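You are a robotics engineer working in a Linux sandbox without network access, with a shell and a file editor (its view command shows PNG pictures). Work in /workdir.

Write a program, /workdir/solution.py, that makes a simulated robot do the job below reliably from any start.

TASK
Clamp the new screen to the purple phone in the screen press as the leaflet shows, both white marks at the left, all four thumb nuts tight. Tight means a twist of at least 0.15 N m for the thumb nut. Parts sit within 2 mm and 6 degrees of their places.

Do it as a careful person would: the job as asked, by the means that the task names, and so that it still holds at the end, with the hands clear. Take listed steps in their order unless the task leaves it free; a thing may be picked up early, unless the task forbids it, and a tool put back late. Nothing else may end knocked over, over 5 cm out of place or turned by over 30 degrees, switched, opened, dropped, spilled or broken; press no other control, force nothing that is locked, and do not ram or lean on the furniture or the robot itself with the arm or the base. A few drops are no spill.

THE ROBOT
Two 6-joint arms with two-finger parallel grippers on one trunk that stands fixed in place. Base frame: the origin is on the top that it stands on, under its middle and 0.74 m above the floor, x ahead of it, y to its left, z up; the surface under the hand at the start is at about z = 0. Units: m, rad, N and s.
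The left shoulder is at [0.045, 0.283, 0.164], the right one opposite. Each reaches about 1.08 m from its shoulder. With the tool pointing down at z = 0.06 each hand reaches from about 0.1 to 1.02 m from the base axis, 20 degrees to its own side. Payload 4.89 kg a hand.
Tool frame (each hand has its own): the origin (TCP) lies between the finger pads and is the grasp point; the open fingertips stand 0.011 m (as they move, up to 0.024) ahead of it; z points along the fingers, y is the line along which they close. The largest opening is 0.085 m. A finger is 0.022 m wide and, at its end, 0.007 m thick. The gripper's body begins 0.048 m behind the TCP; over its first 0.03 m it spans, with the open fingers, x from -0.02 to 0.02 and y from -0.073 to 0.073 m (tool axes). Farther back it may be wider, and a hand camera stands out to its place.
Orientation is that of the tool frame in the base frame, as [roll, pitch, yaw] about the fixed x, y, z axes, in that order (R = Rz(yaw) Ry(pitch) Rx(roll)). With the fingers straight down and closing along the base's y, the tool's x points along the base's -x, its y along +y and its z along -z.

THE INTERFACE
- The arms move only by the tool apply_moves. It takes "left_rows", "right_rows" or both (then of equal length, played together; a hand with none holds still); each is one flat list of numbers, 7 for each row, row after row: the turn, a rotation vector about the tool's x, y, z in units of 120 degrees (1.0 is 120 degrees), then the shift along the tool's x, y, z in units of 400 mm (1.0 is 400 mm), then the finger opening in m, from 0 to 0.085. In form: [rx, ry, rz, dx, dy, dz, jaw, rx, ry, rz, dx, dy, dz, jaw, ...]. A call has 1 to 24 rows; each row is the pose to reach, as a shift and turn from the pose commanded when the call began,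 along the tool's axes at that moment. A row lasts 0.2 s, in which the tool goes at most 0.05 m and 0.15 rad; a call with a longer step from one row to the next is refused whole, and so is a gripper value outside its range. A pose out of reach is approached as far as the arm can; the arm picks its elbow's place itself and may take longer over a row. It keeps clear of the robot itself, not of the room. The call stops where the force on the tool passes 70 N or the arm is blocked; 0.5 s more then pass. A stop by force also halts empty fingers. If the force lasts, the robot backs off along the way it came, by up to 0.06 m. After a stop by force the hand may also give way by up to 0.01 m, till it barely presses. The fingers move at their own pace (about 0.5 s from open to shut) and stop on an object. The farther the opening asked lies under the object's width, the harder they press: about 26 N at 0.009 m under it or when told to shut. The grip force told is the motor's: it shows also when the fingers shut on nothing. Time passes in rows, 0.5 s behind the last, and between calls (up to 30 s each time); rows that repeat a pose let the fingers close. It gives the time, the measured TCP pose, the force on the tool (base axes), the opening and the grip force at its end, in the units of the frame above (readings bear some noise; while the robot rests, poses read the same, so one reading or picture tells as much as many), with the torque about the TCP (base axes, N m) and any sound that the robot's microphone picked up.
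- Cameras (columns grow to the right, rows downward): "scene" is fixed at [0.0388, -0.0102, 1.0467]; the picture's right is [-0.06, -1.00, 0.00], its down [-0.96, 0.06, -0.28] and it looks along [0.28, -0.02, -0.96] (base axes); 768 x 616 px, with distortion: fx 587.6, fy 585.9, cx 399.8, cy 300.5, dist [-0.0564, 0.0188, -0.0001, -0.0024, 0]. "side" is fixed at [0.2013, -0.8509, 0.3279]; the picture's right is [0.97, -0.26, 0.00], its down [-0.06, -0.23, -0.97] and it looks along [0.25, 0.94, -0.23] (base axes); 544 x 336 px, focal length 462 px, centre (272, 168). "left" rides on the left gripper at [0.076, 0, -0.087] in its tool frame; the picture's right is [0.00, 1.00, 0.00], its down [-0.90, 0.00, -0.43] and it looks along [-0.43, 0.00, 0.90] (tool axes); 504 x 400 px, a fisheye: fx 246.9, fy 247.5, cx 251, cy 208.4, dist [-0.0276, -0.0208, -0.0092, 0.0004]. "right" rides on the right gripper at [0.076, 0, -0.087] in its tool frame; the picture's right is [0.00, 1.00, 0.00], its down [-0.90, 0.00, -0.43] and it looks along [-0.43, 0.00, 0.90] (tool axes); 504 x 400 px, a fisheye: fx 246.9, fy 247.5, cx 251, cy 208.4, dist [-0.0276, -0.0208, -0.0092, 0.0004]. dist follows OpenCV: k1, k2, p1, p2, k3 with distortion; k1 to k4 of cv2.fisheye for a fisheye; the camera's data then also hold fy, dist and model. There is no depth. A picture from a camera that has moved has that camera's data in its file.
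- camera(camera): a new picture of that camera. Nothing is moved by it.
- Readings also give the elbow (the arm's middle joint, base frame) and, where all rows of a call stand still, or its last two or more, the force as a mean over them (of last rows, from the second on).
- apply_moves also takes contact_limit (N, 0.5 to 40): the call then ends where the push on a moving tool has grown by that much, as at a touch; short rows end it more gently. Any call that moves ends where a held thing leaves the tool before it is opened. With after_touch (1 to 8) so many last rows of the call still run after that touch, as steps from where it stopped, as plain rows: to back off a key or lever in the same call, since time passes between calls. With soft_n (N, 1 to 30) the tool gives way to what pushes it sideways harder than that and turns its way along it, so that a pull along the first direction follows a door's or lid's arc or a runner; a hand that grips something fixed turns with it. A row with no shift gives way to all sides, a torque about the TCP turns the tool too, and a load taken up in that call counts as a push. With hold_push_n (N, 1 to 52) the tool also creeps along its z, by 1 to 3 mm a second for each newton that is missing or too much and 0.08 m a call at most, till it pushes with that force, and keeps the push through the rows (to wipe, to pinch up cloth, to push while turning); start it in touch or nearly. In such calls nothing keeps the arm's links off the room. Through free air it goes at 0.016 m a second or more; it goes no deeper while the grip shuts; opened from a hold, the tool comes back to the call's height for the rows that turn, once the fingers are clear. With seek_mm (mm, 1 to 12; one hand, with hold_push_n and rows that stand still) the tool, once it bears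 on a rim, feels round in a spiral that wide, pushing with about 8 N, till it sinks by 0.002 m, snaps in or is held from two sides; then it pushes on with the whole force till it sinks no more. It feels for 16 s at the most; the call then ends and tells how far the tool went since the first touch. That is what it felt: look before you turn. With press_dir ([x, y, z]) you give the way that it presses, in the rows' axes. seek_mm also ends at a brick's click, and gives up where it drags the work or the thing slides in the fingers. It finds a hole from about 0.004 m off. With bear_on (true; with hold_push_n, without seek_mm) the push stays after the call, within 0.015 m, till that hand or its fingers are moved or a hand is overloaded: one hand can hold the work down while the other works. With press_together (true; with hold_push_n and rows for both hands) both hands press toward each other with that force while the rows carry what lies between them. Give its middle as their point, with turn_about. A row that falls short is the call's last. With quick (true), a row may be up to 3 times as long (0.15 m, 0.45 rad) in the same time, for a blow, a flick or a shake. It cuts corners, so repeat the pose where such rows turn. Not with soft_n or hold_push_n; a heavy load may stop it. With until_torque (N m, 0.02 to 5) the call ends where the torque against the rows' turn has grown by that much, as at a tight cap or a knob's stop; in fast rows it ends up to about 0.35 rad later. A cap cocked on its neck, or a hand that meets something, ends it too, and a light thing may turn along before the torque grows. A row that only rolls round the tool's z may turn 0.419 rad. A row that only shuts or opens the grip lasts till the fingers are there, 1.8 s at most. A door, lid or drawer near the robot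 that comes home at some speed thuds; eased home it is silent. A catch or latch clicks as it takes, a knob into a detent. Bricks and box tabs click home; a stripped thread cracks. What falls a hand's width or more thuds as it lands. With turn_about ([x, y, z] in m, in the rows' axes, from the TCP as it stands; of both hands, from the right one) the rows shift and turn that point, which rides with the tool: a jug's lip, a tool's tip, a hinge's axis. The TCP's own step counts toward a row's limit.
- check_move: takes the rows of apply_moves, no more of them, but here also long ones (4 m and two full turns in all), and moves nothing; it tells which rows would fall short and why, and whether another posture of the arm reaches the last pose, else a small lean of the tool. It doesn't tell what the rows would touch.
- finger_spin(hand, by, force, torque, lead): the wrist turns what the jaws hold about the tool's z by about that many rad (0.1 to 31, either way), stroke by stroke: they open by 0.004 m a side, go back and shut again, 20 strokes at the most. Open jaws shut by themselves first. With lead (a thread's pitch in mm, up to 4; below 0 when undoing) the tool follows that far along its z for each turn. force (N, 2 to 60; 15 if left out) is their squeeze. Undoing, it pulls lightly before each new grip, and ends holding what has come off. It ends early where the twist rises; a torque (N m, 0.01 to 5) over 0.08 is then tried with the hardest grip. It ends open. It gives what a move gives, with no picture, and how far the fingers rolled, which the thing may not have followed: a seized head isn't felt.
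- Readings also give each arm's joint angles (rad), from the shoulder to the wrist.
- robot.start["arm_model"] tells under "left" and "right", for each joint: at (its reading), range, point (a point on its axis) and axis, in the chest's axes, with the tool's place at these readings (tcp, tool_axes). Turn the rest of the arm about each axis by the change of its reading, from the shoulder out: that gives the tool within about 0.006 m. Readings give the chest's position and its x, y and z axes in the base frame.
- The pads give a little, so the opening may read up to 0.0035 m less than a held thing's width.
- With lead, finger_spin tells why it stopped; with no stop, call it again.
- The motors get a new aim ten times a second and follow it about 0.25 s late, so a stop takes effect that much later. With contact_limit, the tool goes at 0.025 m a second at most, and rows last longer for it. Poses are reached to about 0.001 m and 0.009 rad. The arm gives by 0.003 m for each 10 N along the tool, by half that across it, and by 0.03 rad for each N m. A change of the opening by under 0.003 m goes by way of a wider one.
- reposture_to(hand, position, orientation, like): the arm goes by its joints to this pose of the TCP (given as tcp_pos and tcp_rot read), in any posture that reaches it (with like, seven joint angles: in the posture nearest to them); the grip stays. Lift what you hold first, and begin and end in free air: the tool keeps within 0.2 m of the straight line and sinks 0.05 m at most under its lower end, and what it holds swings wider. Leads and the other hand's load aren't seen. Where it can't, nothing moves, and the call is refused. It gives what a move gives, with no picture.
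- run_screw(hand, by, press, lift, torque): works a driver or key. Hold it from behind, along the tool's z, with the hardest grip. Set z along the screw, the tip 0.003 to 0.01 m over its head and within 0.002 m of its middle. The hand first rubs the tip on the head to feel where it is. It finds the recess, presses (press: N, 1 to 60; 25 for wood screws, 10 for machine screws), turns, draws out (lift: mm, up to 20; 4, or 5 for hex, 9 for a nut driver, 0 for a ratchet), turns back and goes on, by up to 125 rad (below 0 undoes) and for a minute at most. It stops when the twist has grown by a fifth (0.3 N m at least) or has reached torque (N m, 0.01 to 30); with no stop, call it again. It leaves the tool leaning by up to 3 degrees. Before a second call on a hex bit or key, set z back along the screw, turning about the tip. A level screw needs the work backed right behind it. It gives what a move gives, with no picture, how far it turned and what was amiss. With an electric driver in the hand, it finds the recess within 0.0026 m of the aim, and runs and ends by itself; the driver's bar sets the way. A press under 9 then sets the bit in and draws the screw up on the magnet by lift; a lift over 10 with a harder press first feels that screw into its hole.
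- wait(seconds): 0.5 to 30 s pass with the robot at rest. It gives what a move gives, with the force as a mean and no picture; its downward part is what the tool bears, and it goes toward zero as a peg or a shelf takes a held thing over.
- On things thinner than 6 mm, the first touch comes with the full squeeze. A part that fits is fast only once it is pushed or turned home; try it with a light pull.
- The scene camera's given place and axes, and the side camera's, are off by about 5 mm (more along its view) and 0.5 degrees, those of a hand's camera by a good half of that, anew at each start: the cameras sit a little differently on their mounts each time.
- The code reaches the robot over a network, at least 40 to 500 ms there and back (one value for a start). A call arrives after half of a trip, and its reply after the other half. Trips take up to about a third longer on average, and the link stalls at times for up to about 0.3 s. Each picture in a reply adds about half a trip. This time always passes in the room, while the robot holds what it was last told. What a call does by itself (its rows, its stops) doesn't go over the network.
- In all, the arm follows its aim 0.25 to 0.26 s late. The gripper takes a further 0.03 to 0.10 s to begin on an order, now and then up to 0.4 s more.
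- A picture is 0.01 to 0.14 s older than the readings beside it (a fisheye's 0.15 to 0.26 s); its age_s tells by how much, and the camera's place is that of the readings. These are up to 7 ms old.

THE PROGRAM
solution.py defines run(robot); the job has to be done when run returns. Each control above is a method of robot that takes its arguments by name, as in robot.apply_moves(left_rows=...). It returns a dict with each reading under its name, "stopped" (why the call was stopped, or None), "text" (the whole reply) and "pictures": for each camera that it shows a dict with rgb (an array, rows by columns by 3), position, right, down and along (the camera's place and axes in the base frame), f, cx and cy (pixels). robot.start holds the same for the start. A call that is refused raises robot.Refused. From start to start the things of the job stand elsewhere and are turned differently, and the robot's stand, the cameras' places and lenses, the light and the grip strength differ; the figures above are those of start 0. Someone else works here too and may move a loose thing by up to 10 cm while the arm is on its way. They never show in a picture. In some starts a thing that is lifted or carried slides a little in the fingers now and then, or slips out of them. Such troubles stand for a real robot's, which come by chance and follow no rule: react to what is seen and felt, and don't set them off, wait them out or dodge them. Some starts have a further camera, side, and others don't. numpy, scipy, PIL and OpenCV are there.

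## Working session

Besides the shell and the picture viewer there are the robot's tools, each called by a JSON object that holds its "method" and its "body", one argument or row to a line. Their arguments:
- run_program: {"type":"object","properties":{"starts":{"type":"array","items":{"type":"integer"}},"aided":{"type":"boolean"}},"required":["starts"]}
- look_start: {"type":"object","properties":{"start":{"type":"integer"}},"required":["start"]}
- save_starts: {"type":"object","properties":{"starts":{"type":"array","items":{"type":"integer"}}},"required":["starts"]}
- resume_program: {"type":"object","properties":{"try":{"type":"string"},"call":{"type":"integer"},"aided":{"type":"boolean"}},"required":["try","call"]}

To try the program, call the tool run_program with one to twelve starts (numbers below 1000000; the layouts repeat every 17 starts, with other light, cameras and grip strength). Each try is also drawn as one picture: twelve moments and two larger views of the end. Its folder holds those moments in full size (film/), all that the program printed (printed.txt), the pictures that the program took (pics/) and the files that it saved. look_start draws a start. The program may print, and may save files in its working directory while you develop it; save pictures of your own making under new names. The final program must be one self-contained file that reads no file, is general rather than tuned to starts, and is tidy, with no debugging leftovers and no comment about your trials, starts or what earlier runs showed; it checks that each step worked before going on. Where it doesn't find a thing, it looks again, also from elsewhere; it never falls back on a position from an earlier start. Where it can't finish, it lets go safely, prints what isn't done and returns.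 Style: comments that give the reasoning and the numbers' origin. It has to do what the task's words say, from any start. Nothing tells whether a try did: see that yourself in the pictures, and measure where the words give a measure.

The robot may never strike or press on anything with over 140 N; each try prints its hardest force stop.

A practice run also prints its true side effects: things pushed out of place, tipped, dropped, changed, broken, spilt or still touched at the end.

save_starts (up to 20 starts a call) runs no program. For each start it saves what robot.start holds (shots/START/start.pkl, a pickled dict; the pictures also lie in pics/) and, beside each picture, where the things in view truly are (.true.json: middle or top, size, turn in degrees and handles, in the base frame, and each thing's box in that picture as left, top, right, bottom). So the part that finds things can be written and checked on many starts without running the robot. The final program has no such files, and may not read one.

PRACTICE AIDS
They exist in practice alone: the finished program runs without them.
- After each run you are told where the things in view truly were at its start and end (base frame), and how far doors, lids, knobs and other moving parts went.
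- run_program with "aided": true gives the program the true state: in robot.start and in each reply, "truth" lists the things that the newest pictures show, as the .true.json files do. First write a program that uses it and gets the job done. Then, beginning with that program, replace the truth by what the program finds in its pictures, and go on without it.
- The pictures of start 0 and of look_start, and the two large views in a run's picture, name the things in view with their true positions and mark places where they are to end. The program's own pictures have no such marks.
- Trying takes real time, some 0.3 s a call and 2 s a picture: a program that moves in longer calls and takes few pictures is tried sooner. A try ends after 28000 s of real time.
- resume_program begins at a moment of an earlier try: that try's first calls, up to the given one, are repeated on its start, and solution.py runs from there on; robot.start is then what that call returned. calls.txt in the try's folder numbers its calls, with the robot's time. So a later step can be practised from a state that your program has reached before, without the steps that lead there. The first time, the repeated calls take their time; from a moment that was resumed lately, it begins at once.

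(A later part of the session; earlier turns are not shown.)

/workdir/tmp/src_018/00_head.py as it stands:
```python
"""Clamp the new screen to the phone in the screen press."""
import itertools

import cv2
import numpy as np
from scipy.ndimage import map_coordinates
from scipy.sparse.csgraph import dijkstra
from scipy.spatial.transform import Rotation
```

```bash
cd /workdir && ls && wc -l src/*.py && cat build.sh && cat src/00_head.py src/05_parts.py src/10_arm.py
```

```text
build.sh
cl.sh
dev.py
devlog.py
devrun.py
drops.py
e1.py
e2.py
e3.py
exp1.py
exp2.py
exp_base.py
fit0.py
mont.py
nuts.py
orc.py
pics
pm.py
pm2.py
rp.py
runs
shots
slides.py
sm.sh
solution.py
src
start0
stats.py
t1.py
t2.py
t3.py
t4.py
t5.py
t6.py
t7.py
t8.py
t9.py
tmp
tp.py
ts.py
tsv.py
tv.py
     9 src/00_head.py
    40 src/05_parts.py
   202 src/10_arm.py
   457 src/20_vision.py
   129 src/22_fallen.py
   128 src/25_bench.py
   275 src/30_motion.py
   237 src/35_grips.py
   298 src/37_sight.py
   398 src/40_job.py
    10 src/50_run.py
  2183 total
#!/bin/bash
# build.sh final | dev | fast [extra.py]
cd /workdir
if [ "$1" = final ]; then cat src/*.py > solution.py
else (cat src/*.py devlog.py; [ "$1" = fast ] && echo "FAST = True" || echo "FAST = False"; cat devrun.py $2) > solution.py; fi
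python3 -m pyflakes solution.py 2>/dev/null | head; python3 -c "import ast;ast.parse(open('solution.py').read())"; wc -l solution.py
"""Clamp the new screen to the phone in the screen press."""
import itertools
from collections import namedtuple

import cv2
import numpy as np
from scipy.ndimage import map_coordinates
from scipy.sparse.csgraph import dijkstra
from scipy.spatial.transform import Rotation


# --------------------------------------------------------------------------------------
# The kit. Sizes are in metres, measured in close pictures and by touch. A part's frame has
# its origin in the middle of its underside and x along its length.
# --------------------------------------------------------------------------------------
SIZE = {'press': (0.176, 0.124, 0.014), 'mat': (0.180, 0.160, 0.003),
        'phone': (0.132, 0.060, 0.008), 'screen': (0.128, 0.056, 0.002),
        'pad': (0.131, 0.059, 0.004), 'plate': (0.131, 0.059, 0.008),
        'bar': (0.112, 0.018, 0.010), 'buffer': (0.018, 0.018, 0.010),
        'nut': (0.025, 0.025, 0.014)}
NUT_HUB, HUB_RADIUS = 0.0045, 0.008                 # a nut's wheel stands this high on its hub
RADIUS = {'buffer': 0.0087, 'nut': 0.0124}          # as their edges show
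SLABS = ('phone', 'screen', 'pad', 'plate')         # the leaflet's steps 2 to 5
MARKED = ('phone', 'screen')
RINGS = ('buffer', 'nut')
COUNT = {'press': 1, 'phone': 1, 'screen': 1, 'pad': 1, 'plate': 1, 'bar': 2, 'buffer': 4, 'nut': 4}
MAT_OFFSET = 0.235                                  # of each mat from the middle between them
RISER, RISER_OFFSET = (0.044, 0.110, 0.012), 0.047  # two blocks on each mat carry the slabs

# In the press's frame its label runs along the edge at -y, so the white marks belong at -x.
STUDS = [(x, y) for x in (-0.036, 0.036) for y in (-0.046, 0.046)]
STUD_TOP = 0.064
NEST_INNER, NEST_OUTER, NEST_ARM_END, NEST_TOP = (0.0665, 0.0305), (0.0765, 0.0384), 0.050, 0.032
# Height of each part's underside in the finished stack.
SEAT = {'phone': 0.014, 'screen': 0.021, 'pad': 0.023, 'plate': 0.027, 'bar': 0.035,
        'buffer': 0.045, 'nut': 0.055}

# The leaflet's sheet, from the middle of its lower edge: half width, lean back and height.
LEAFLET_HALF, LEAFLET_DEPTH, LEAFLET_TOP = 0.212, 0.150, 0.270

# What isn't part of the job keeps its place by the mats: ranges of x and y from the middle
# between the mats, and heights.
FURNITURE = {'left wall': ((-1.5, 1.0), (0.60, 1.2), 2.0), 'back wall': ((0.415, 1.0), (-2.0, 2.0), 2.0),
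             'cup': ((0.285, 0.390), (-0.425, -0.320), 0.125), 'bottle': ((0.275, 0.355), (0.46, 0.54), 0.21),
             'other kit, small parts': ((-0.10, 0.14), (-0.58, -0.43), 0.03),
             'other kit, posts': ((-0.045, 0.05), (-0.465, -0.44), 0.085),
             'other kit, tall parts': ((-0.11, 0.165), (-1.2, -0.505), 0.21),
             'other kit, leaflet': ((0.18, 0.42), (-1.2, -0.66), 0.29)}
WORKTOP = (-0.37, 0.40), (-0.43, 0.58)              # where loose parts may lie, likewise


# --------------------------------------------------------------------------------------
# Geometry
# --------------------------------------------------------------------------------------
UP = np.array([0.0, 0.0, 1.0])


def wrap(angle, period=2 * np.pi):
    return (angle + period / 2) % period - period / 2


def turn(vector):
    """Rotation matrix of a rotation vector."""
    return cv2.Rodrigues(np.asarray(vector, float))[0]


def turn_of(matrix):
    """Rotation vector of a rotation matrix."""
    return Rotation.from_matrix(matrix).as_rotvec()


class Pose:
    """A place p and axes R (columns) in some frame."""

    def __init__(self, p, R=None):
        self.p = np.array(p, float)
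        self.R = np.eye(3) if R is None else R

    @staticmethod
    def flat(x, y, z=0.0, yaw=0.0):
        return Pose([x, y, z], turn(UP * yaw))

    @property
    def yaw(self):
        return np.arctan2(self.R[1, 0], self.R[0, 0])

    def __matmul__(self, other):
        return Pose(self.out(other.p), self.R @ other.R)

    def inverse(self):
        return Pose(-self.R.T @ self.p, self.R.T)

    def out(self, points):
        return np.asarray(points) @ self.R.T + self.p

    def into(self, points):
        return (np.asarray(points) - self.p) @ self.R

    def moved(self, shift):
        return Pose(self.p + shift, self.R)

    def nudged(self, step):
        """Shifted by step[:3] and turned by step[3:], both in its own axes."""
        return Pose(self.out(step[:3]), self.R @ turn(step[3:]))

    def apart(self, other):
        """Distance on the plan."""
        return np.linalg.norm((self.p - other.p)[:2])


HALF_TURN = Pose.flat(0, 0, 0, np.pi)


def rolled(angle):
    return Pose([0, 0, 0], turn([angle, 0, 0]))


def middle(kind, pose):
    return pose @ Pose([0, 0, SIZE[kind][2] / 2])


def tool_axes(heading, lean=0.0, roll=0.0):
    """Fingers down, the camera's side (tool x) towards `heading`. A lean about the closing
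    line moves the wrist away from the camera's side, a roll towards one finger."""
    c, s = np.cos(heading), np.sin(heading)
    return np.array([[c, s, 0], [s, -c, 0], [0, 0, -1.0]]) @ turn([roll, 0, 0]) @ turn([0, lean, 0])


def tip_reach(opening):
    """How far the fingertips stand ahead of the TCP (measured by touching the bench)."""
    return np.interp(opening, [0.0, 0.018, 0.025, 0.040, 0.056, 0.060, 0.070, 0.085],
                     [0.0239, 0.0242, 0.0240, 0.0225, 0.0198, 0.0189, 0.0160, 0.0107])


# --------------------------------------------------------------------------------------
# The arms as chains of balls
# --------------------------------------------------------------------------------------
# The right arm, from robot.start["arm_model"]; the left one is its mirror image.
ARM_BASE = np.array([0.06, -0.42, 0.164])
UPPER_ARM, FOREARM, SIDE_STEP, WRIST_LINK, HAND_LENGTH = 0.425, 0.392, 0.134, 0.100, 0.242
# Joint ranges (swing, shoulder, elbow, three of the wrist), a little inside the real ones
# and away from the stretched elbow and the straight wrist, where steering is poor.
JOINT_LOW = np.array([-2.9, -1.60, 0.25, -1.10, 0.45, -2.98])
JOINT_HIGH = np.array([2.9, 1.90, 2.82, 4.70, 2.69, 2.98])


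def chain(start, end, radius, count):
    return np.c_[np.linspace(start, end, count), np.full(count, radius)]


# The trunk as the pictures show it: a foot, a bracket and a pole that leans backwards.
TRUNK = np.vstack([[[0, 0, 0.025, 0.053]],
                   chain([-0.10, 0.012, 0.08], [0.064, 0.012, 0.08], 0.02, 9),
                   chain([-0.10, -0.012, 0.08], [0.064, -0.012, 0.08], 0.02, 9),
                   chain([0, 0, 0.10], [-0.17, 0, 0.80], 0.028, 22)])


def hand_balls(opening):
    """Balls (x, y, z, radius) round the gripper and its camera, in the tool frame."""
    tip, half = tip_reach(opening), opening / 2
    finger = np.array([[x, half + y, tip - back, r] for x in (-0.007, 0.0, 0.007)
                       for y, back, r in ((0.0035, 0.004, 0.0045), (0.004, 0.012, 0.005),
                                          (0.006, 0.025, 0.007))]
                      + [[0, half + 0.014, tip - 0.044, 0.016],
                         [0, 0.047 + 0.11 * opening, -0.066, 0.018],
                         [0, 0.016 + half / 2, -0.050, 0.019]])
    body = [[0, 0, -0.088, 0.042], [0, 0, -0.125, 0.040],
            [0.078, 0, -0.102, 0.030], [0.045, 0, -0.128, 0.022]]
    return np.vstack([finger, finger * [1, -1, 1, 1], body])


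class Linkage:
    """One arm's kinematics in the posture that it starts in. A configuration is (swing,
    reach and height of the wrist, the wrist's pitch, bend and roll): straight lines between
    configurations go round the arm's own base and keep an upright tool upright."""
    FOOT, INNER, OUTER = 3, 15, 26                  # the balls up to the shoulder, elbow and wrist

    def __init__(self, side):
        self.mirror = np.array([1.0, 1.0 if side == 'right' else -1.0, 1.0])
        self.base = ARM_BASE * self.mirror

    def config(self, pose):
        """The configuration for a tool pose; NaN where the wrist can't get there."""
        x, z = pose.R[:, 0] * self.mirror, pose.R[:, 2] * self.mirror
        wrist = pose.p * self.mirror - HAND_LENGTH * z - ARM_BASE
        distance = np.hypot(wrist[0], wrist[1])
        if distance < SIDE_STEP + 0.01:
            return np.full(6, np.nan)
        swing = wrap(np.arctan2(wrist[1], wrist[0]) - np.arcsin(SIDE_STEP / distance))
        ahead = np.array([np.cos(swing), np.sin(swing), 0])
        pitch = np.arctan2(-z @ ahead, -z[2])
        link = np.cos(pitch) * ahead - np.sin(pitch) * UP
        wrist = wrist - WRIST_LINK * link
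        return np.array([swing, wrist @ ahead, wrist[2], pitch, np.arccos(z @ np.cross(UP, ahead)),
                         np.arctan2(-x @ np.cross(z, link), -x @ link)])

    def frames(self, configs):
        swing, reach, height, pitch, bend, roll = np.atleast_2d(configs).T[:, :, None]
        ahead = np.cos(swing) * [1, 0, 0] + np.sin(swing) * [0, 1, 0]
        side = np.cross(UP, ahead)
        link = np.cos(pitch) * ahead - np.sin(pitch) * UP
        z = np.cos(bend) * side - np.sin(bend) * (np.sin(pitch) * ahead + np.cos(pitch) * UP)
        x = -np.cos(roll) * link - np.sin(roll) * np.cross(z, link)
        wrist = ARM_BASE + reach * ahead + height * UP
        tcp = wrist + SIDE_STEP * side + WRIST_LINK * link + HAND_LENGTH * z
        x, z = x * self.mirror, z * self.mirror
        return ahead, side, link, wrist, tcp * self.mirror, np.stack([x, np.cross(z, x), z], -1)

    def pose(self, config):
        tcp, axes = self.frames(config)[-2:]
        return Pose(tcp[0], axes[0])

    def joints(self, configs):
        swing, reach, height, pitch, bend, roll = np.atleast_2d(configs).T
        elbow = np.arccos(np.clip((reach ** 2 + height ** 2 - UPPER_ARM ** 2 - FOREARM ** 2)
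                                  / (2 * UPPER_ARM * FOREARM), -1, 1))
        shoulder = np.arctan2(reach, height) - np.arctan2(
            FOREARM * np.sin(elbow), UPPER_ARM + FOREARM * np.cos(elbow))
        return np.stack([swing, shoulder, elbow, shoulder + elbow - pitch, bend, roll], -1)

    def in_range(self, configs):
        joints = self.joints(configs)
        return np.all((joints > JOINT_LOW) & (joints < JOINT_HIGH), axis=1)

    def balls(self, configs, carried):
        """Centres (configuration, ball, 3) and radii of the arm's links, followed by those of
        `carried`, balls in the tool frame. The radii are the housings' in the pictures."""
        ahead, side, link, wrist, tcp, axes = self.frames(configs)
        shoulder = self.joints(configs)[:, 1:2]
        base = ARM_BASE + 0 * ahead
        elbow = base + UPPER_ARM * (np.sin(shoulder) * ahead + np.cos(shoulder) * UP)
        outer = wrist + SIDE_STEP * side
        links = [(base - 0.13 * UP, base, 0.065, 3),
                 (base + 0.06 * side, base + 0.155 * side, 0.062, 3),
                 (base + 0.138 * side, elbow + 0.138 * side, 0.052, 10),
                 (elbow + 0.155 * side, elbow + 0.01 * side, 0.062, 3),
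                 (elbow + 0.007 * side, wrist + 0.007 * side, 0.044, 10),
                 (wrist - 0.015 * side, outer, 0.043, 4),
                 (outer - 0.015 * link, outer + WRIST_LINK * link, 0.043, 3)]
        centres = [np.linspace(a, b, n, axis=1) * self.mirror for a, b, _, n in links]
        carried = np.vstack([chain([0, 0, -0.257], [0, 0, -0.165], 0.043, 4), carried])
        centres.append(tcp[:, None] + carried[:, :3] @ axes.transpose(0, 2, 1))
        radii = [np.full(n, r) for _, _, r, n in links] + [carried[:, 3]]
        return np.concatenate(centres, 1), np.concatenate(radii)


def ball_gap(centres, radii, others, other_radii):
    """Per configuration, the least gap between two sets of balls."""
    a, b = centres.astype(np.float32), others.astype(np.float32)
    square = (a * a).sum(-1)[..., None] + (b * b).sum(-1)[..., None, :] - 2 * a @ np.swapaxes(b, -1, -2)
    return ((np.sqrt(np.abs(square)) - other_radii.astype(np.float32)).min(2) - radii).min(1)
```

```bash
cd /workdir && cat src/20_vision.py
```

```text
# --------------------------------------------------------------------------------------
# Pictures
# --------------------------------------------------------------------------------------
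def ramp(value, low, high):
    return np.clip((value - low) / (high - low), 0, 1)


def corners(*values):
    """Every combination of the values given for each coordinate."""
    return np.array(list(itertools.product(*values)), float)


BALL_SKIN = corners(*[(-1, 0, 1)] * 3)
BALL_SKIN = 1.1 * BALL_SKIN / np.maximum(np.linalg.norm(BALL_SKIN, axis=1, keepdims=True), 1)


def finger_solids(opening):
    """Convex pieces, in the tool frame, that cover the gripper as its own camera sees it."""
    tip, half = tip_reach(opening), opening / 2
    pad = corners((-0.012, 0.012), (half - 0.0015, half + 0.009), (tip + 0.0015, tip - 0.040))
    outer = np.vstack([corners((-0.015, 0.015), (half + 0.002, half + 0.020), [tip - 0.026]),
                       corners((-0.020, 0.020), (half, half + 0.034), [tip - 0.046]),
                       corners((-0.020, 0.020), (0.030, 0.072), [-0.085])])
    inner = np.vstack([corners((-0.021, 0.021), (half + 0.001, half + 0.016), [tip - 0.040]),
                       corners((-0.021, 0.021), (0.002, 0.025), [-0.080])])
    pieces = [piece * [1, side, 1] for piece in (pad, outer, inner) for side in (1, -1)]
    return pieces + [corners((-0.02, 0.034), (-0.04, 0.04), (-0.064, -0.09))]


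class View:
    """A picture with its camera. A hand's camera is placed by the tool's pose and the arm's
    mount, so the view gains from a later calibration of that mount."""

    def __init__(self, picture, arm=None, tool=None):
        self.lens, self.arm, self.tool = picture, arm, tool
        self.rgb = np.asarray(picture['rgb'], np.float32)
        self.smooth = cv2.GaussianBlur(self.rgb, (0, 0), 0.7)
        self.given = Pose(picture['position'], np.array([picture[k] for k in ('right', 'down', 'along')]).T)
        self.hidden = np.zeros(self.rgb.shape[:2], np.uint8)
        if picture.get('model') == 'fisheye':
            # The picture is a disc; its black corners are the dark areas that reach the frame's.
            _, labels = cv2.connectedComponents((self.smooth.max(2) < 14).astype(np.uint8))
            rim = np.isin(labels, [k for k in labels[[0, 0, -1, -1], [0, -1, 0, -1]] if k])
            rows, columns = np.indices(rim.shape)
            rim &= np.hypot(columns - picture['cx'], rows - picture['cy']) > 0.45 * rim.shape[1]
            self.hidden = cv2.dilate(rim.astype(np.uint8), np.ones((9, 9), np.uint8))
        self.tone = None

    @property
    def pose(self):
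        return self.tool @ self.arm.mount if self.arm else self.given

    def pixels(self, local):
        """Pixels of points given in the camera's frame; far outside where out of sight."""
        lens = self.lens
        x, y, z = np.moveaxis(local, -1, 0)
        k = lens.get('dist', np.zeros(5))
        if lens.get('model') == 'fisheye':
            radius = np.hypot(x, y) + 1e-12
            angle = np.arctan2(radius, z)
            bent = angle * np.polyval([k[3], k[2], k[1], k[0], 1], np.minimum(angle, 1.25) ** 2)
            u, v = x * bent / radius, y * bent / radius
        else:
            x, y = x / np.maximum(z, 0.01), y / np.maximum(z, 0.01)
            square = np.minimum(x * x + y * y, 2.5)
            gain = np.polyval([k[4], k[1], k[0], 1], square)
            u = x * gain + np.clip(2 * k[2] * x * y + k[3] * (square + 2 * x * x), -0.1, 0.1)
            v = y * gain + np.clip(k[2] * (square + 2 * y * y) + 2 * k[3] * x * y, -0.1, 0.1)
        return np.stack([lens['f'] * u + lens['cx'], lens.get('fy', lens['f']) * v + lens['cy']], -1)

    def project(self, points):
        return self.pixels(self.pose.into(points))

    def grain(self, point):
        """Metres that a pixel covers on the bench near this point."""
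        spots = self.project(point + 0.001 * np.array([[0, 0, 0], [1, 0, 0], [0, 1, 0]]))
        return 0.001 / np.sqrt(abs(np.linalg.det(spots[1:] - spots[0])) + 1e-9)

    def lowered(self, pose, foot, height):
        """Where a part seen at `pose` is if its underside is really at the height `foot`."""
        eye = self.pose.p - UP * height
        return Pose(eye + (pose.p - eye) * (foot - eye[2]) / (pose.p[2] - eye[2]), pose.R)

    def shows(self, pixels, hidden=None):
        hidden = self.hidden if hidden is None else hidden
        limit = np.array(hidden.shape[::-1]) - 2
        safe = np.clip(pixels, 1, limit)
        spot = np.rint(safe).astype(int)
        return np.all(safe == pixels, -1) & (hidden[spot[..., 1], spot[..., 0]] == 0)

    def masked(self, solids, hidden=None):
        """The mask of hidden pixels with those behind these convex solids added."""
        hidden = (self.hidden if hidden is None else hidden).copy()
        for solid in solids:
            local = self.pose.into(solid)
            if local[:, 2].max() > 0.02:
                if len(solid) < 20:                 # long edges bend in a fisheye
                    local = np.linspace(local[:, None], local[None], 5).reshape(-1, 3)
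                outline = np.clip(self.pixels(local), -4000, 4000).astype(np.int32)
                cv2.fillConvexPoly(hidden, cv2.convexHull(outline), 1)
        return hidden

    def balance(self, beige=None):
        """Express colours as log ratios (red/green, blue/green, green) against the bench's
        beige, which takes out each camera's exposure and colour cast. Gives that beige; the
        one passed in serves where too little of the bench shows."""
        log = np.log(self.smooth + 8)
        tone = np.dstack([log[..., 0] - log[..., 1], log[..., 2] - log[..., 1], log[..., 1]])
        below = self.pose.p[:2] if self.arm else (0.3, 0.1)
        span = np.linspace(-0.3, 0.3, 70)
        spots = self.project(corners(np.clip(below[0] + span, 0.05, 0.5), below[1] + span, [0]))
        spots = np.rint(spots[self.shows(spots)]).astype(int)
        sample = tone[spots[:, 1], spots[:, 0]]
        warmth = sample[:, 0] - sample[:, 1]
        sample = sample[(warmth > 0.08) & (warmth < 0.55) & (sample[:, 0] < 0.25)]
        if len(sample) > 50:
            beige = np.median(sample, 0)
        self.tone = tone - np.float32(np.median(tone, (0, 1)) if beige is None else beige)
        return beige

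    def sample(self, points, hidden=None):
        """Colours at points (rows, columns, 3), and where they are in sight."""
        spots = self.project(points).astype(np.float32)
        seen = self.shows(spots, hidden)
        spots = np.clip(spots, -1, 5000)
        return cv2.remap(self.tone, spots[..., 0], spots[..., 1], cv2.INTER_LINEAR), seen

    def patch(self, frame, x, y, z):
        """Colours in sight on a rectangle given in a frame by its ranges of x and y."""
        tone, seen = self.sample(frame.out(corners(np.linspace(*x, 9), np.linspace(*y, 9), [z]))[None])
        return tone[seen]


COLOUR = {'pad': 'orange', 'bar': 'red', 'buffer': 'yellow', 'nut': 'dull'}


def colour_maps(tone):
    """How far each colour is that of a part. Against the bench, (red/green, blue/green) is
    (0.7, 0.1) on a bar, (0.53, -0.39) on the pad, (0.13, -0.9) on a buffer, (-0.29, 0.38) on
    a mat and (-0.06, 0.16) on anything grey, however bright."""
    a, b, light = np.moveaxis(tone, -1, 0)
    blue = ramp(b - a, 0.42, 0.55) * ramp(light, -1.2, -0.9)
    dark = ramp(-light, 0.45, 0.85) * ramp(-a, -0.25, -0.12) * ramp(b, -0.25, -0.1) * (1 - blue)
    grey = np.maximum(ramp(b - a, 0.07, 0.15) * (1 - blue), dark)
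    return {'red': ramp(a, 0.17, 0.33) * ramp(b, -0.22, -0.1), 'blue': blue, 'dark': dark, 'grey': grey,
            'orange': ramp(a, 0.25, 0.4) * ramp(-b, 0.1, 0.22),
            'yellow': ramp(-b, 0.15, 0.35) * ramp(-a, -0.4, -0.28),
            'dull': grey * ramp(-light, 0.05, 0.35)}


# --------------------------------------------------------------------------------------
# Finding parts: their shapes are matched to colour maps of the bench as seen from above
# --------------------------------------------------------------------------------------
def outside(x, y, kind):
    """Distance from a part's outline on the plan, negative within it."""
    length, width, _ = SIZE[kind]
    radius = width / 2 if kind in RINGS + ('bar',) else 0.006
    dx, dy = np.abs(x) - length / 2 + radius, np.abs(y) - width / 2 + radius
    return np.hypot(np.maximum(dx, 0), np.maximum(dy, 0)) + np.minimum(np.maximum(dx, dy), 0) - radius


def pattern(kind, x, y):
    """Regions (colour, weight, where) whose weighted mean colours add up to 1 on the part."""
    if kind == 'mats':
        edge = outside(x, np.abs(y) - MAT_OFFSET, 'mat')
        return [('blue', 1, (edge < -0.001) & (edge > -0.009)), ('blue', -1, (edge > 0.002) & (edge < 0.012))]
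    edge = outside(x, y, kind)
    if kind == 'press':
        nest = np.maximum(np.abs(x) - NEST_OUTER[0], np.abs(y) - NEST_OUTER[1])
        walls = (nest < 0) & (nest > -0.009) & (np.abs(x) > NEST_ARM_END)
        return [('dark', 0.7, walls), ('dark', -0.5, (edge < -0.003) & (nest > 0.005)),
                ('grey', 0.3, (edge < -0.003) & (nest > 0.003)), ('grey', -0.3, (edge > 0.008) & (edge < 0.016))]
    colour = COLOUR.get(kind, 'grey')
    if kind in RINGS:
        return [(colour, 1, (edge < -0.0005) & (np.hypot(x, y) > 0.004)),
                (colour, -1.5, (edge > 0.005) & (edge < 0.011))]
    return [(colour, 0.5, edge < -0.002), (colour, 0.5, (edge < -0.001) & (edge > -0.007)),
            (colour, -1, (edge > 0.002) & (edge < 0.009))]


def match(view, kind, xs, ys, foot, hidden=None, least=0.5):
    """(score, pose) of the places within the ranges xs, ys where a part that stands at the
    height `foot` fits the view, best first. A half-hidden one scores less."""
    fine = xs[1] - xs[0] < 0.4
    step = (0.001 if fine else 0.002) if kind in RINGS else 0.003 if fine or kind == 'bar' else 0.004
    half = {'mats': 0.34, 'press': 0.125}.get(kind) or np.hypot(*SIZE[kind][:2]) / 2 + 0.012
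    height = {'mats': 0.002, 'press': 0.023}.get(kind) or SIZE[kind][2] * 0.8
    gx, gy = np.arange(xs[0] - half, xs[1] + half, step), np.arange(ys[0] - half, ys[1] + half, step)
    grid = np.stack(np.meshgrid(gx, gy, [foot + height], indexing='ij'), -1)[:, :, 0]
    tone, seen = view.sample(grid, hidden)
    seen = seen.astype(np.float32)
    maps = colour_maps(tone)
    offsets = np.arange(-round(half / step), round(half / step) + 1) * step
    u, v = np.meshgrid(offsets, offsets, indexing='ij')
    yaws = {'mats': np.radians(np.arange(-9, 10, 3)), 'buffer': [0.0], 'nut': [0.0]}.get(
        kind, np.radians(np.arange(0, 180, 6 if fine else 7.5)))
    best, best_yaw = np.zeros_like(seen), np.zeros_like(seen)
    for yaw in yaws:
        score, sight = 0, 1
        for colour, weight, where in pattern(kind, u * np.cos(yaw) + v * np.sin(yaw),
                                             v * np.cos(yaw) - u * np.sin(yaw)):
            kernel = (where / where.sum()).astype(np.float32)
            share, total = [cv2.filter2D(layer, -1, kernel, borderType=cv2.BORDER_CONSTANT)
                            for layer in (seen, maps[colour] * seen)]
            score = score + weight * total / np.maximum(share, 0.1)
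            sight = np.minimum(sight, share)
        score = score * (0.5 + 0.5 * sight) * (sight > 0.3)
        best_yaw[score > best] = yaw
        best = np.maximum(best, score)
    best[(gx < xs[0]) | (gx > xs[1])] = 0
    best[:, (gy < ys[0]) | (gy > ys[1])] = 0
    found = []
    while best.max() > least and len(found) < 12:
        i, j = np.unravel_index(best.argmax(), best.shape)
        pose = Pose.flat(gx[i], gy[j], foot, best_yaw[i, j])
        found.append((float(best[i, j]), pose))
        if kind == 'mats':
            break
        local = pose.into(grid)
        best[outside(local[..., 0], local[..., 1], kind) < 0.4 * SIZE[kind][1]] = 0
    return found


def mark_contrast(view, pose, kind):
    """How much brighter than its surroundings the white mark is, taken at -x, for the pose
    as it is and turned end for end."""
    contrasts = []
    for frame in (pose, pose @ HALF_TURN):
        top = SIZE[kind][2]
        mark = view.patch(frame, (-0.060, -0.053), (-0.006, 0.006), top)
        beside = view.patch(frame, (-0.049, -0.042), (-0.012, 0.012), top)
        enough = min(len(mark), len(beside)) > 20
        contrasts.append(np.percentile(mark[:, 2], 70) - np.median(beside[:, 2]) if enough else 0.0)
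    return contrasts


def tell_slab(view, pose):
    """Which of the three grey slabs this is, and its pose with any white mark at -x. The
    phone has an orange plug opposite its mark; the screen is black unless it glares."""
    turned = pose @ HALF_TURN
    plugs = [view.patch(frame, (0.044, 0.055), (-0.007, 0.007), 0.006) for frame in (pose, turned)]
    warmth = [np.percentile(p[:, 0] - p[:, 1], 70) if len(p) > 20 else 0.0 for p in plugs]
    if max(warmth) > 0.2:
        return 'phone', pose if warmth[0] > warmth[1] else turned
    marks = mark_contrast(view, pose, 'screen')
    core = view.patch(pose, (-0.028, 0.028), (-0.015, 0.015), 0.004)
    flanks = np.vstack([view.patch(frame, (0.039, 0.050), (-0.02, 0.02), 0.004) for frame in (pose, turned)])
    if min(len(core), len(flanks)) < 20:
        return 'plate', pose
    core, flanks = np.median(core[:, 2]), np.median(flanks[:, 2])
    if flanks > -0.6 and flanks - core > 0.5 and max(marks) < 0.6:
        return 'phone', pose if marks[0] > marks[1] else turned
    if max(marks) > 0.4 or min(core, flanks) < -0.9:
        return 'screen', pose if marks[0] > marks[1] else turned
    return 'plate', pose


def label_contrast(view, press):
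    """Print on the press's edge at -y less that on its edge at +y: the lettering makes the
    brightness along its line vary where bare metal's doesn't."""
    busy = []
    for side in (-1, 1):
        line = press.out(corners(np.linspace(-0.022, 0.022, 60), side * np.array([0.054, 0.055, 0.056]), [0.014]))
        beside = line + press.R[:, 1] * side * -0.006
        (on, seen), (off, seen_too) = view.sample(line[None]), view.sample(beside[None])
        if (seen & seen_too).mean() < 0.7:
            return 0.0
        busy.append(np.median((off - on)[seen & seen_too][:, 2]))
    return busy[0] - busy[1]


def find_leaflet(views, bench):
    """The leaflet's foot: the pose at which the sheet's lower and side edges best divide pale
    paper from the bench. It stands somewhere behind the mats."""
    slope = np.array([LEAFLET_DEPTH, 0, LEAFLET_TOP]) / np.hypot(LEAFLET_DEPTH, LEAFLET_TOP)
    along = np.outer(np.linspace(-0.19, 0.19, 16), [0, 1, 0])
    rise = np.outer(np.linspace(0.02, 0.12, 5), slope)
    paper = np.vstack([along + 0.014 * slope] + [rise + [0, s * (LEAFLET_HALF - 0.007), 0] for s in (1, -1)])
    bare = np.vstack([along - [0.010, 0, 0]] + [rise + [0, s * (LEAFLET_HALF + 0.007), 0] for s in (1, -1)])
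    best = np.array([bench.p[0] + 0.2, bench.p[1], 0.0])
    for spans, counts in (((0.09, 0.15, 0.35), (19, 31, 15)), ((0.012, 0.016, 0.05), (9, 9, 9))):
        trials = best + corners(*[np.linspace(-s, s, n) for s, n in zip(spans, counts)])
        cos, sin = np.cos(trials[:, 2:]), np.sin(trials[:, 2:])
        total, count = 0, 0
        for view in views:
            pale, seen = [], True
            for points in (paper, bare):
                x, y, z = points.T
                tone, shown = view.sample(np.stack([trials[:, :1] + cos * x - sin * y,
                                                    trials[:, 1:2] + sin * x + cos * y, z + 0 * cos], -1))
                pale.append(np.clip(tone[..., 1] - tone[..., 0], -0.05, 0.15) + 0.3 * np.clip(tone[..., 2], -0.4, 0.3))
                seen = seen & shown
            total = total + (np.clip(pale[0] - pale[1], -0.1, 0.2) * seen).sum(1)
            count = count + seen.sum(1)
        score = total / np.maximum(count, 0.7 * np.max(count) + 1)
        best = trials[score.argmax()]
    return Pose.flat(best[0], best[1], 0, best[2]) if score.max() > 0.07 else None


# --------------------------------------------------------------------------------------
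# Measuring parts: their edges are fitted to the picture's, to a fraction of a pixel
# --------------------------------------------------------------------------------------
# Mixes of red, green, blue and log(blue/green) that rise on leaving a region of that colour.
# The last holds in the fingers' shadow too. ANY takes a change of whatever kind, for surfaces
# that mirror the light.
DARK, BRIGHT, ANY = (0.33, 0.33, 0.33, 0), (-0.33, -0.33, -0.33, 0), (0, 0, 0, 0)
RED, ORANGE, YELLOW = (-0.8, 0.8, 0, 0), (-0.7, 0, 0.7, 0), (0, 0, 0, 60)


def side(start, end, count):
    """Points and outward normals along a side of an outline that runs anticlockwise."""
    dx, dy = np.subtract(end, start) / np.linalg.norm(np.subtract(end, start))
    return np.c_[np.linspace(start, end, count), np.tile([dy, -dx], (count, 1))]


def rectangle(length, width, trim, spacing, x=0.0):
    a, b = length / 2, width / 2
    long = side((trim - a, -b), (a - trim, -b), max(2, round(length / spacing / 1.5)))
    short = side((a, trim - b), (a, b - trim), max(2, round(width / spacing)))
    return np.vstack([long, short, -long, -short]) + [x, 0, 0, 0]


def circle(radius, count, x=0.0, span=(0, 2 * np.pi)):
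    angles = np.linspace(*span, count, endpoint=False)
    normals = np.c_[np.cos(angles), np.sin(angles)]
    return np.c_[normals * radius + [x, 0], normals]


def outline(kind, count):
    """About that many points (x, y, normal x, normal y) round a part's rim."""
    length, width, _ = SIZE[kind]
    if kind in RINGS:
        return circle(RADIUS[kind], count)
    if kind == 'bar':
        flank, cap = side((-0.036, -0.009), (0.036, -0.009), count // 4 + 1), circle(0.010, count // 4 - 1, 0.046, (-1.6, 1.85))
        return np.vstack([flank, cap, -flank, -cap])
    return rectangle(length, width, 0.008, 0.29 / count)


def edges_of(kind, eye):
    """Rows (x, y, z, normal x, normal y, colour mix) of the edges that show from `eye`, all
    in the part's frame."""
    def edge(rim, top, mix, foot=None):
        # Where a wall faces the camera, its outline against the background is its far end.
        facing = ((eye[:2] - rim[:, :2]) * rim[:, 2:]).sum(1) > 0
        z = np.where(facing == (eye[2] > top), top if foot is None else foot, top)
        return np.c_[rim[:, :2], z, rim[:, 2:], np.tile(mix, (len(z), 1))]

    if kind in ('press', 'filled press'):
        (xi, yi), (xo, yo), end = NEST_INNER, NEST_OUTER, NEST_ARM_END
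        half = [side((xo, 0.002), (xo, yo - 0.004), 11), side((xo - 0.004, yo), (end + 0.003, yo), 8),
                side((end, yo - 0.002), (end, yi + 0.004), 2)]
        if kind == 'press':
            half += [side((xi, yi - 0.008), (xi, 0.002), 8), side((end + 0.003, yi), (xi - 0.007, yi), 4)]
        walls = np.vstack([np.vstack(half) * [sx, sy, sx, sy] for sx in (1, -1) for sy in (1, -1)])
        base = edge(rectangle(0.176, 0.124, 0.012, 0.007), 0.0133, ANY, 0)
        # The walls' upper edges are bevelled by 2 mm.
        return np.vstack([edge(walls, NEST_TOP - 0.002, DARK, 0.014), base[base[:, 2] > 0]])
    if kind == 'screen mark':
        return edge(rectangle(0.0045, 0.018, 0.002, 0.002, -0.0572), SIZE['screen'][2], BRIGHT)
    length, width, top = SIZE[kind]
    if kind == 'phone':                             # battery, mark and plug are flat prints
        return np.vstack([edge(rectangle(0.0716, 0.0415, 0.003, 0.003, 0.002), top, DARK),
                          edge(rectangle(0.005, 0.018, 0.002, 0.004, -0.056), top, BRIGHT),
                          edge(rectangle(0.012, 0.018, 0.003, 0.004, 0.0495), top, ORANGE)])
    if kind in SLABS:                               # the plate's walls mirror the bench, so don't show
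        return edge(outline(kind, 83), top - 0.0003, ORANGE if kind == 'pad' else ANY,
                    None if kind == 'plate' else 0.0003)
    if kind == 'bar':
        return edge(outline(kind, 60), top, RED, 0)
    if kind == 'buffer':
        return edge(outline(kind, 48), top, YELLOW, 0.0005)
    hub = circle(HUB_RADIUS, 32)
    hub = hub[(hub[:, 2:] @ eye[:2] > max(eye[2], 0))]      # where the wheel doesn't hide it
    hole = [edge(circle(0.0033, 16), top * (eye[2] > 0), DARK)] * int(abs(eye[2]) > 0.4 * np.hypot(*eye[:2]))
    return np.vstack([edge(outline(kind, 48), top, DARK, NUT_HUB), edge(hub, 0, ANY), *hole])


def edge_offsets(view, local, rows, hidden, reach):
    """For edge rows of a part at `local` (its pose in the camera's frame): their pixels, their
    outward directions, how far outward the picture's edges lie (NaN: none), and which show."""
    points, normals = rows[:, :3], np.c_[rows[:, 3:5], np.zeros(len(rows))]
    spots, ahead, beyond = [view.pixels(local.out(points + 0.001 * d)) for d in (0, np.cross(UP, normals), normals)]
    across = (ahead - spots)[:, ::-1] * [1, -1]
    across *= (np.sign(((beyond - spots) * across).sum(1)) / (np.linalg.norm(across, axis=1) + 1e-9))[:, None]
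    steps = np.arange(-reach - 1, reach + 1.01, 0.25)
    line = spots[:, None] + steps[:, None] * across[:, None]
    profile = np.stack([map_coordinates(layer, (line[..., 1], line[..., 0]), order=1, mode='nearest')
                        for layer in (*np.moveaxis(view.smooth, -1, 0), view.tone[..., 1])], -1)
    change, steps, line = profile[:, 6:] - profile[:, :-6], steps[3:-3], line[:, 3:-3]
    mix = rows[:, None, 5:]
    strength = np.where(mix.any(-1), (change * mix).sum(-1), np.linalg.norm(change, axis=-1) * 0.58)
    # Only peaks count, and of two the nearer unless the other is much stronger.
    peaks = np.zeros_like(strength)
    inner = strength[:, 1:-1]
    peaks[:, 1:-1] = inner * ((inner >= strength[:, :-2]) & (inner > strength[:, 2:]))
    peaks *= view.shows(line, hidden)
    k = np.clip((peaks * np.exp(-0.8 * (steps / reach) ** 2)).argmax(1), 1, len(steps) - 2)
    n = np.arange(len(k))
    before, at, after = strength[n, k - 1], peaks[n, k], strength[n, k + 1]
    offsets = steps[k] + 0.125 * (before - after) / np.minimum(before - 2 * at + after, -1e-6)
    shown = view.shows(spots, hidden)
    return spots, across, np.where(shown & (at > 5), offsets, np.nan), shown


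def fit_edges(kind, views, place, spread, hidden, reaches):
    """Robust least squares for numbers x with the prior 0 +- spread, where place(view, x) is
    the part's pose in that view's camera frame. Gives x, and the share of the edges in sight
    that agree within a pixel."""
    spread = np.asarray(spread, float)
    x = np.zeros(len(spread))
    for reach in reaches:
        slopes, misses, in_sight = [], [], 0
        for view in views:
            local = place(view, x)
            rows = edges_of(kind, local.inverse().p)
            spots, across, offsets, shown = edge_offsets(view, local, rows, hidden, reach)
            moves = [((view.pixels(place(view, x + d).out(rows[:, :3])) - spots) * across).sum(1) / 1e-5
                     for d in 1e-5 * np.eye(len(x))]
            found = np.isfinite(offsets)
            slopes.append(np.array(moves).T[found])
            misses.append(offsets[found])
            in_sight += shown.sum()
        slopes, misses = np.vstack(slopes), np.concatenate(misses)
        if len(misses) < 8:
            return x, 0.0
        change = np.zeros(len(x))
        for scale in np.geomspace(reach, max(0.5, reach / 5), 6):
            weights = 1 / (1 + ((misses - slopes @ change) / scale) ** 2) ** 2
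            normal = (slopes.T * weights) @ slopes + np.diag(spread ** -2)
            change = np.linalg.solve(normal, (slopes.T * weights) @ misses - x / spread ** 2)
        x = x + change
    return x, (np.abs(misses - slopes @ change) < 1).sum() / in_sight


LYING = (0.01, 0.01, 1e-5, 1e-5, 1e-5, 0.2)         # free to shift and turn on the plan only


def measure(views, kind, guess, spread=LYING, hidden=None, reaches=(8, 5, 3, 2, 2)):
    """A part's pose near a guess, and the share of its edges that agree."""
    starts = {view: view.pose.inverse() @ guess for view in views}
    x, share = fit_edges(kind, views, lambda view, x: starts[view].nudged(x), spread, hidden, reaches)
    return guess.nudged(x), share


def calibrate(arm, views, press):
    """Correct the mount of an arm's camera, which is off by some 3 mm and 0.3 degrees, so that
    views from different sides agree on the press. Gives the press's pose and the edges' share."""
    def place(view, x):
        return (view.tool @ arm.mount.nudged(x[6:])).inverse() @ press.nudged(x[:6])

    x, share = fit_edges('press', views, place, LYING + (0.004,) * 3 + (0.008,) * 3, None, (14, 10, 6, 4, 3, 2, 2))
    if share > 0.5:
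        arm.mount = arm.mount.nudged(x[6:])
    return press.nudged(x[:6]), share
```

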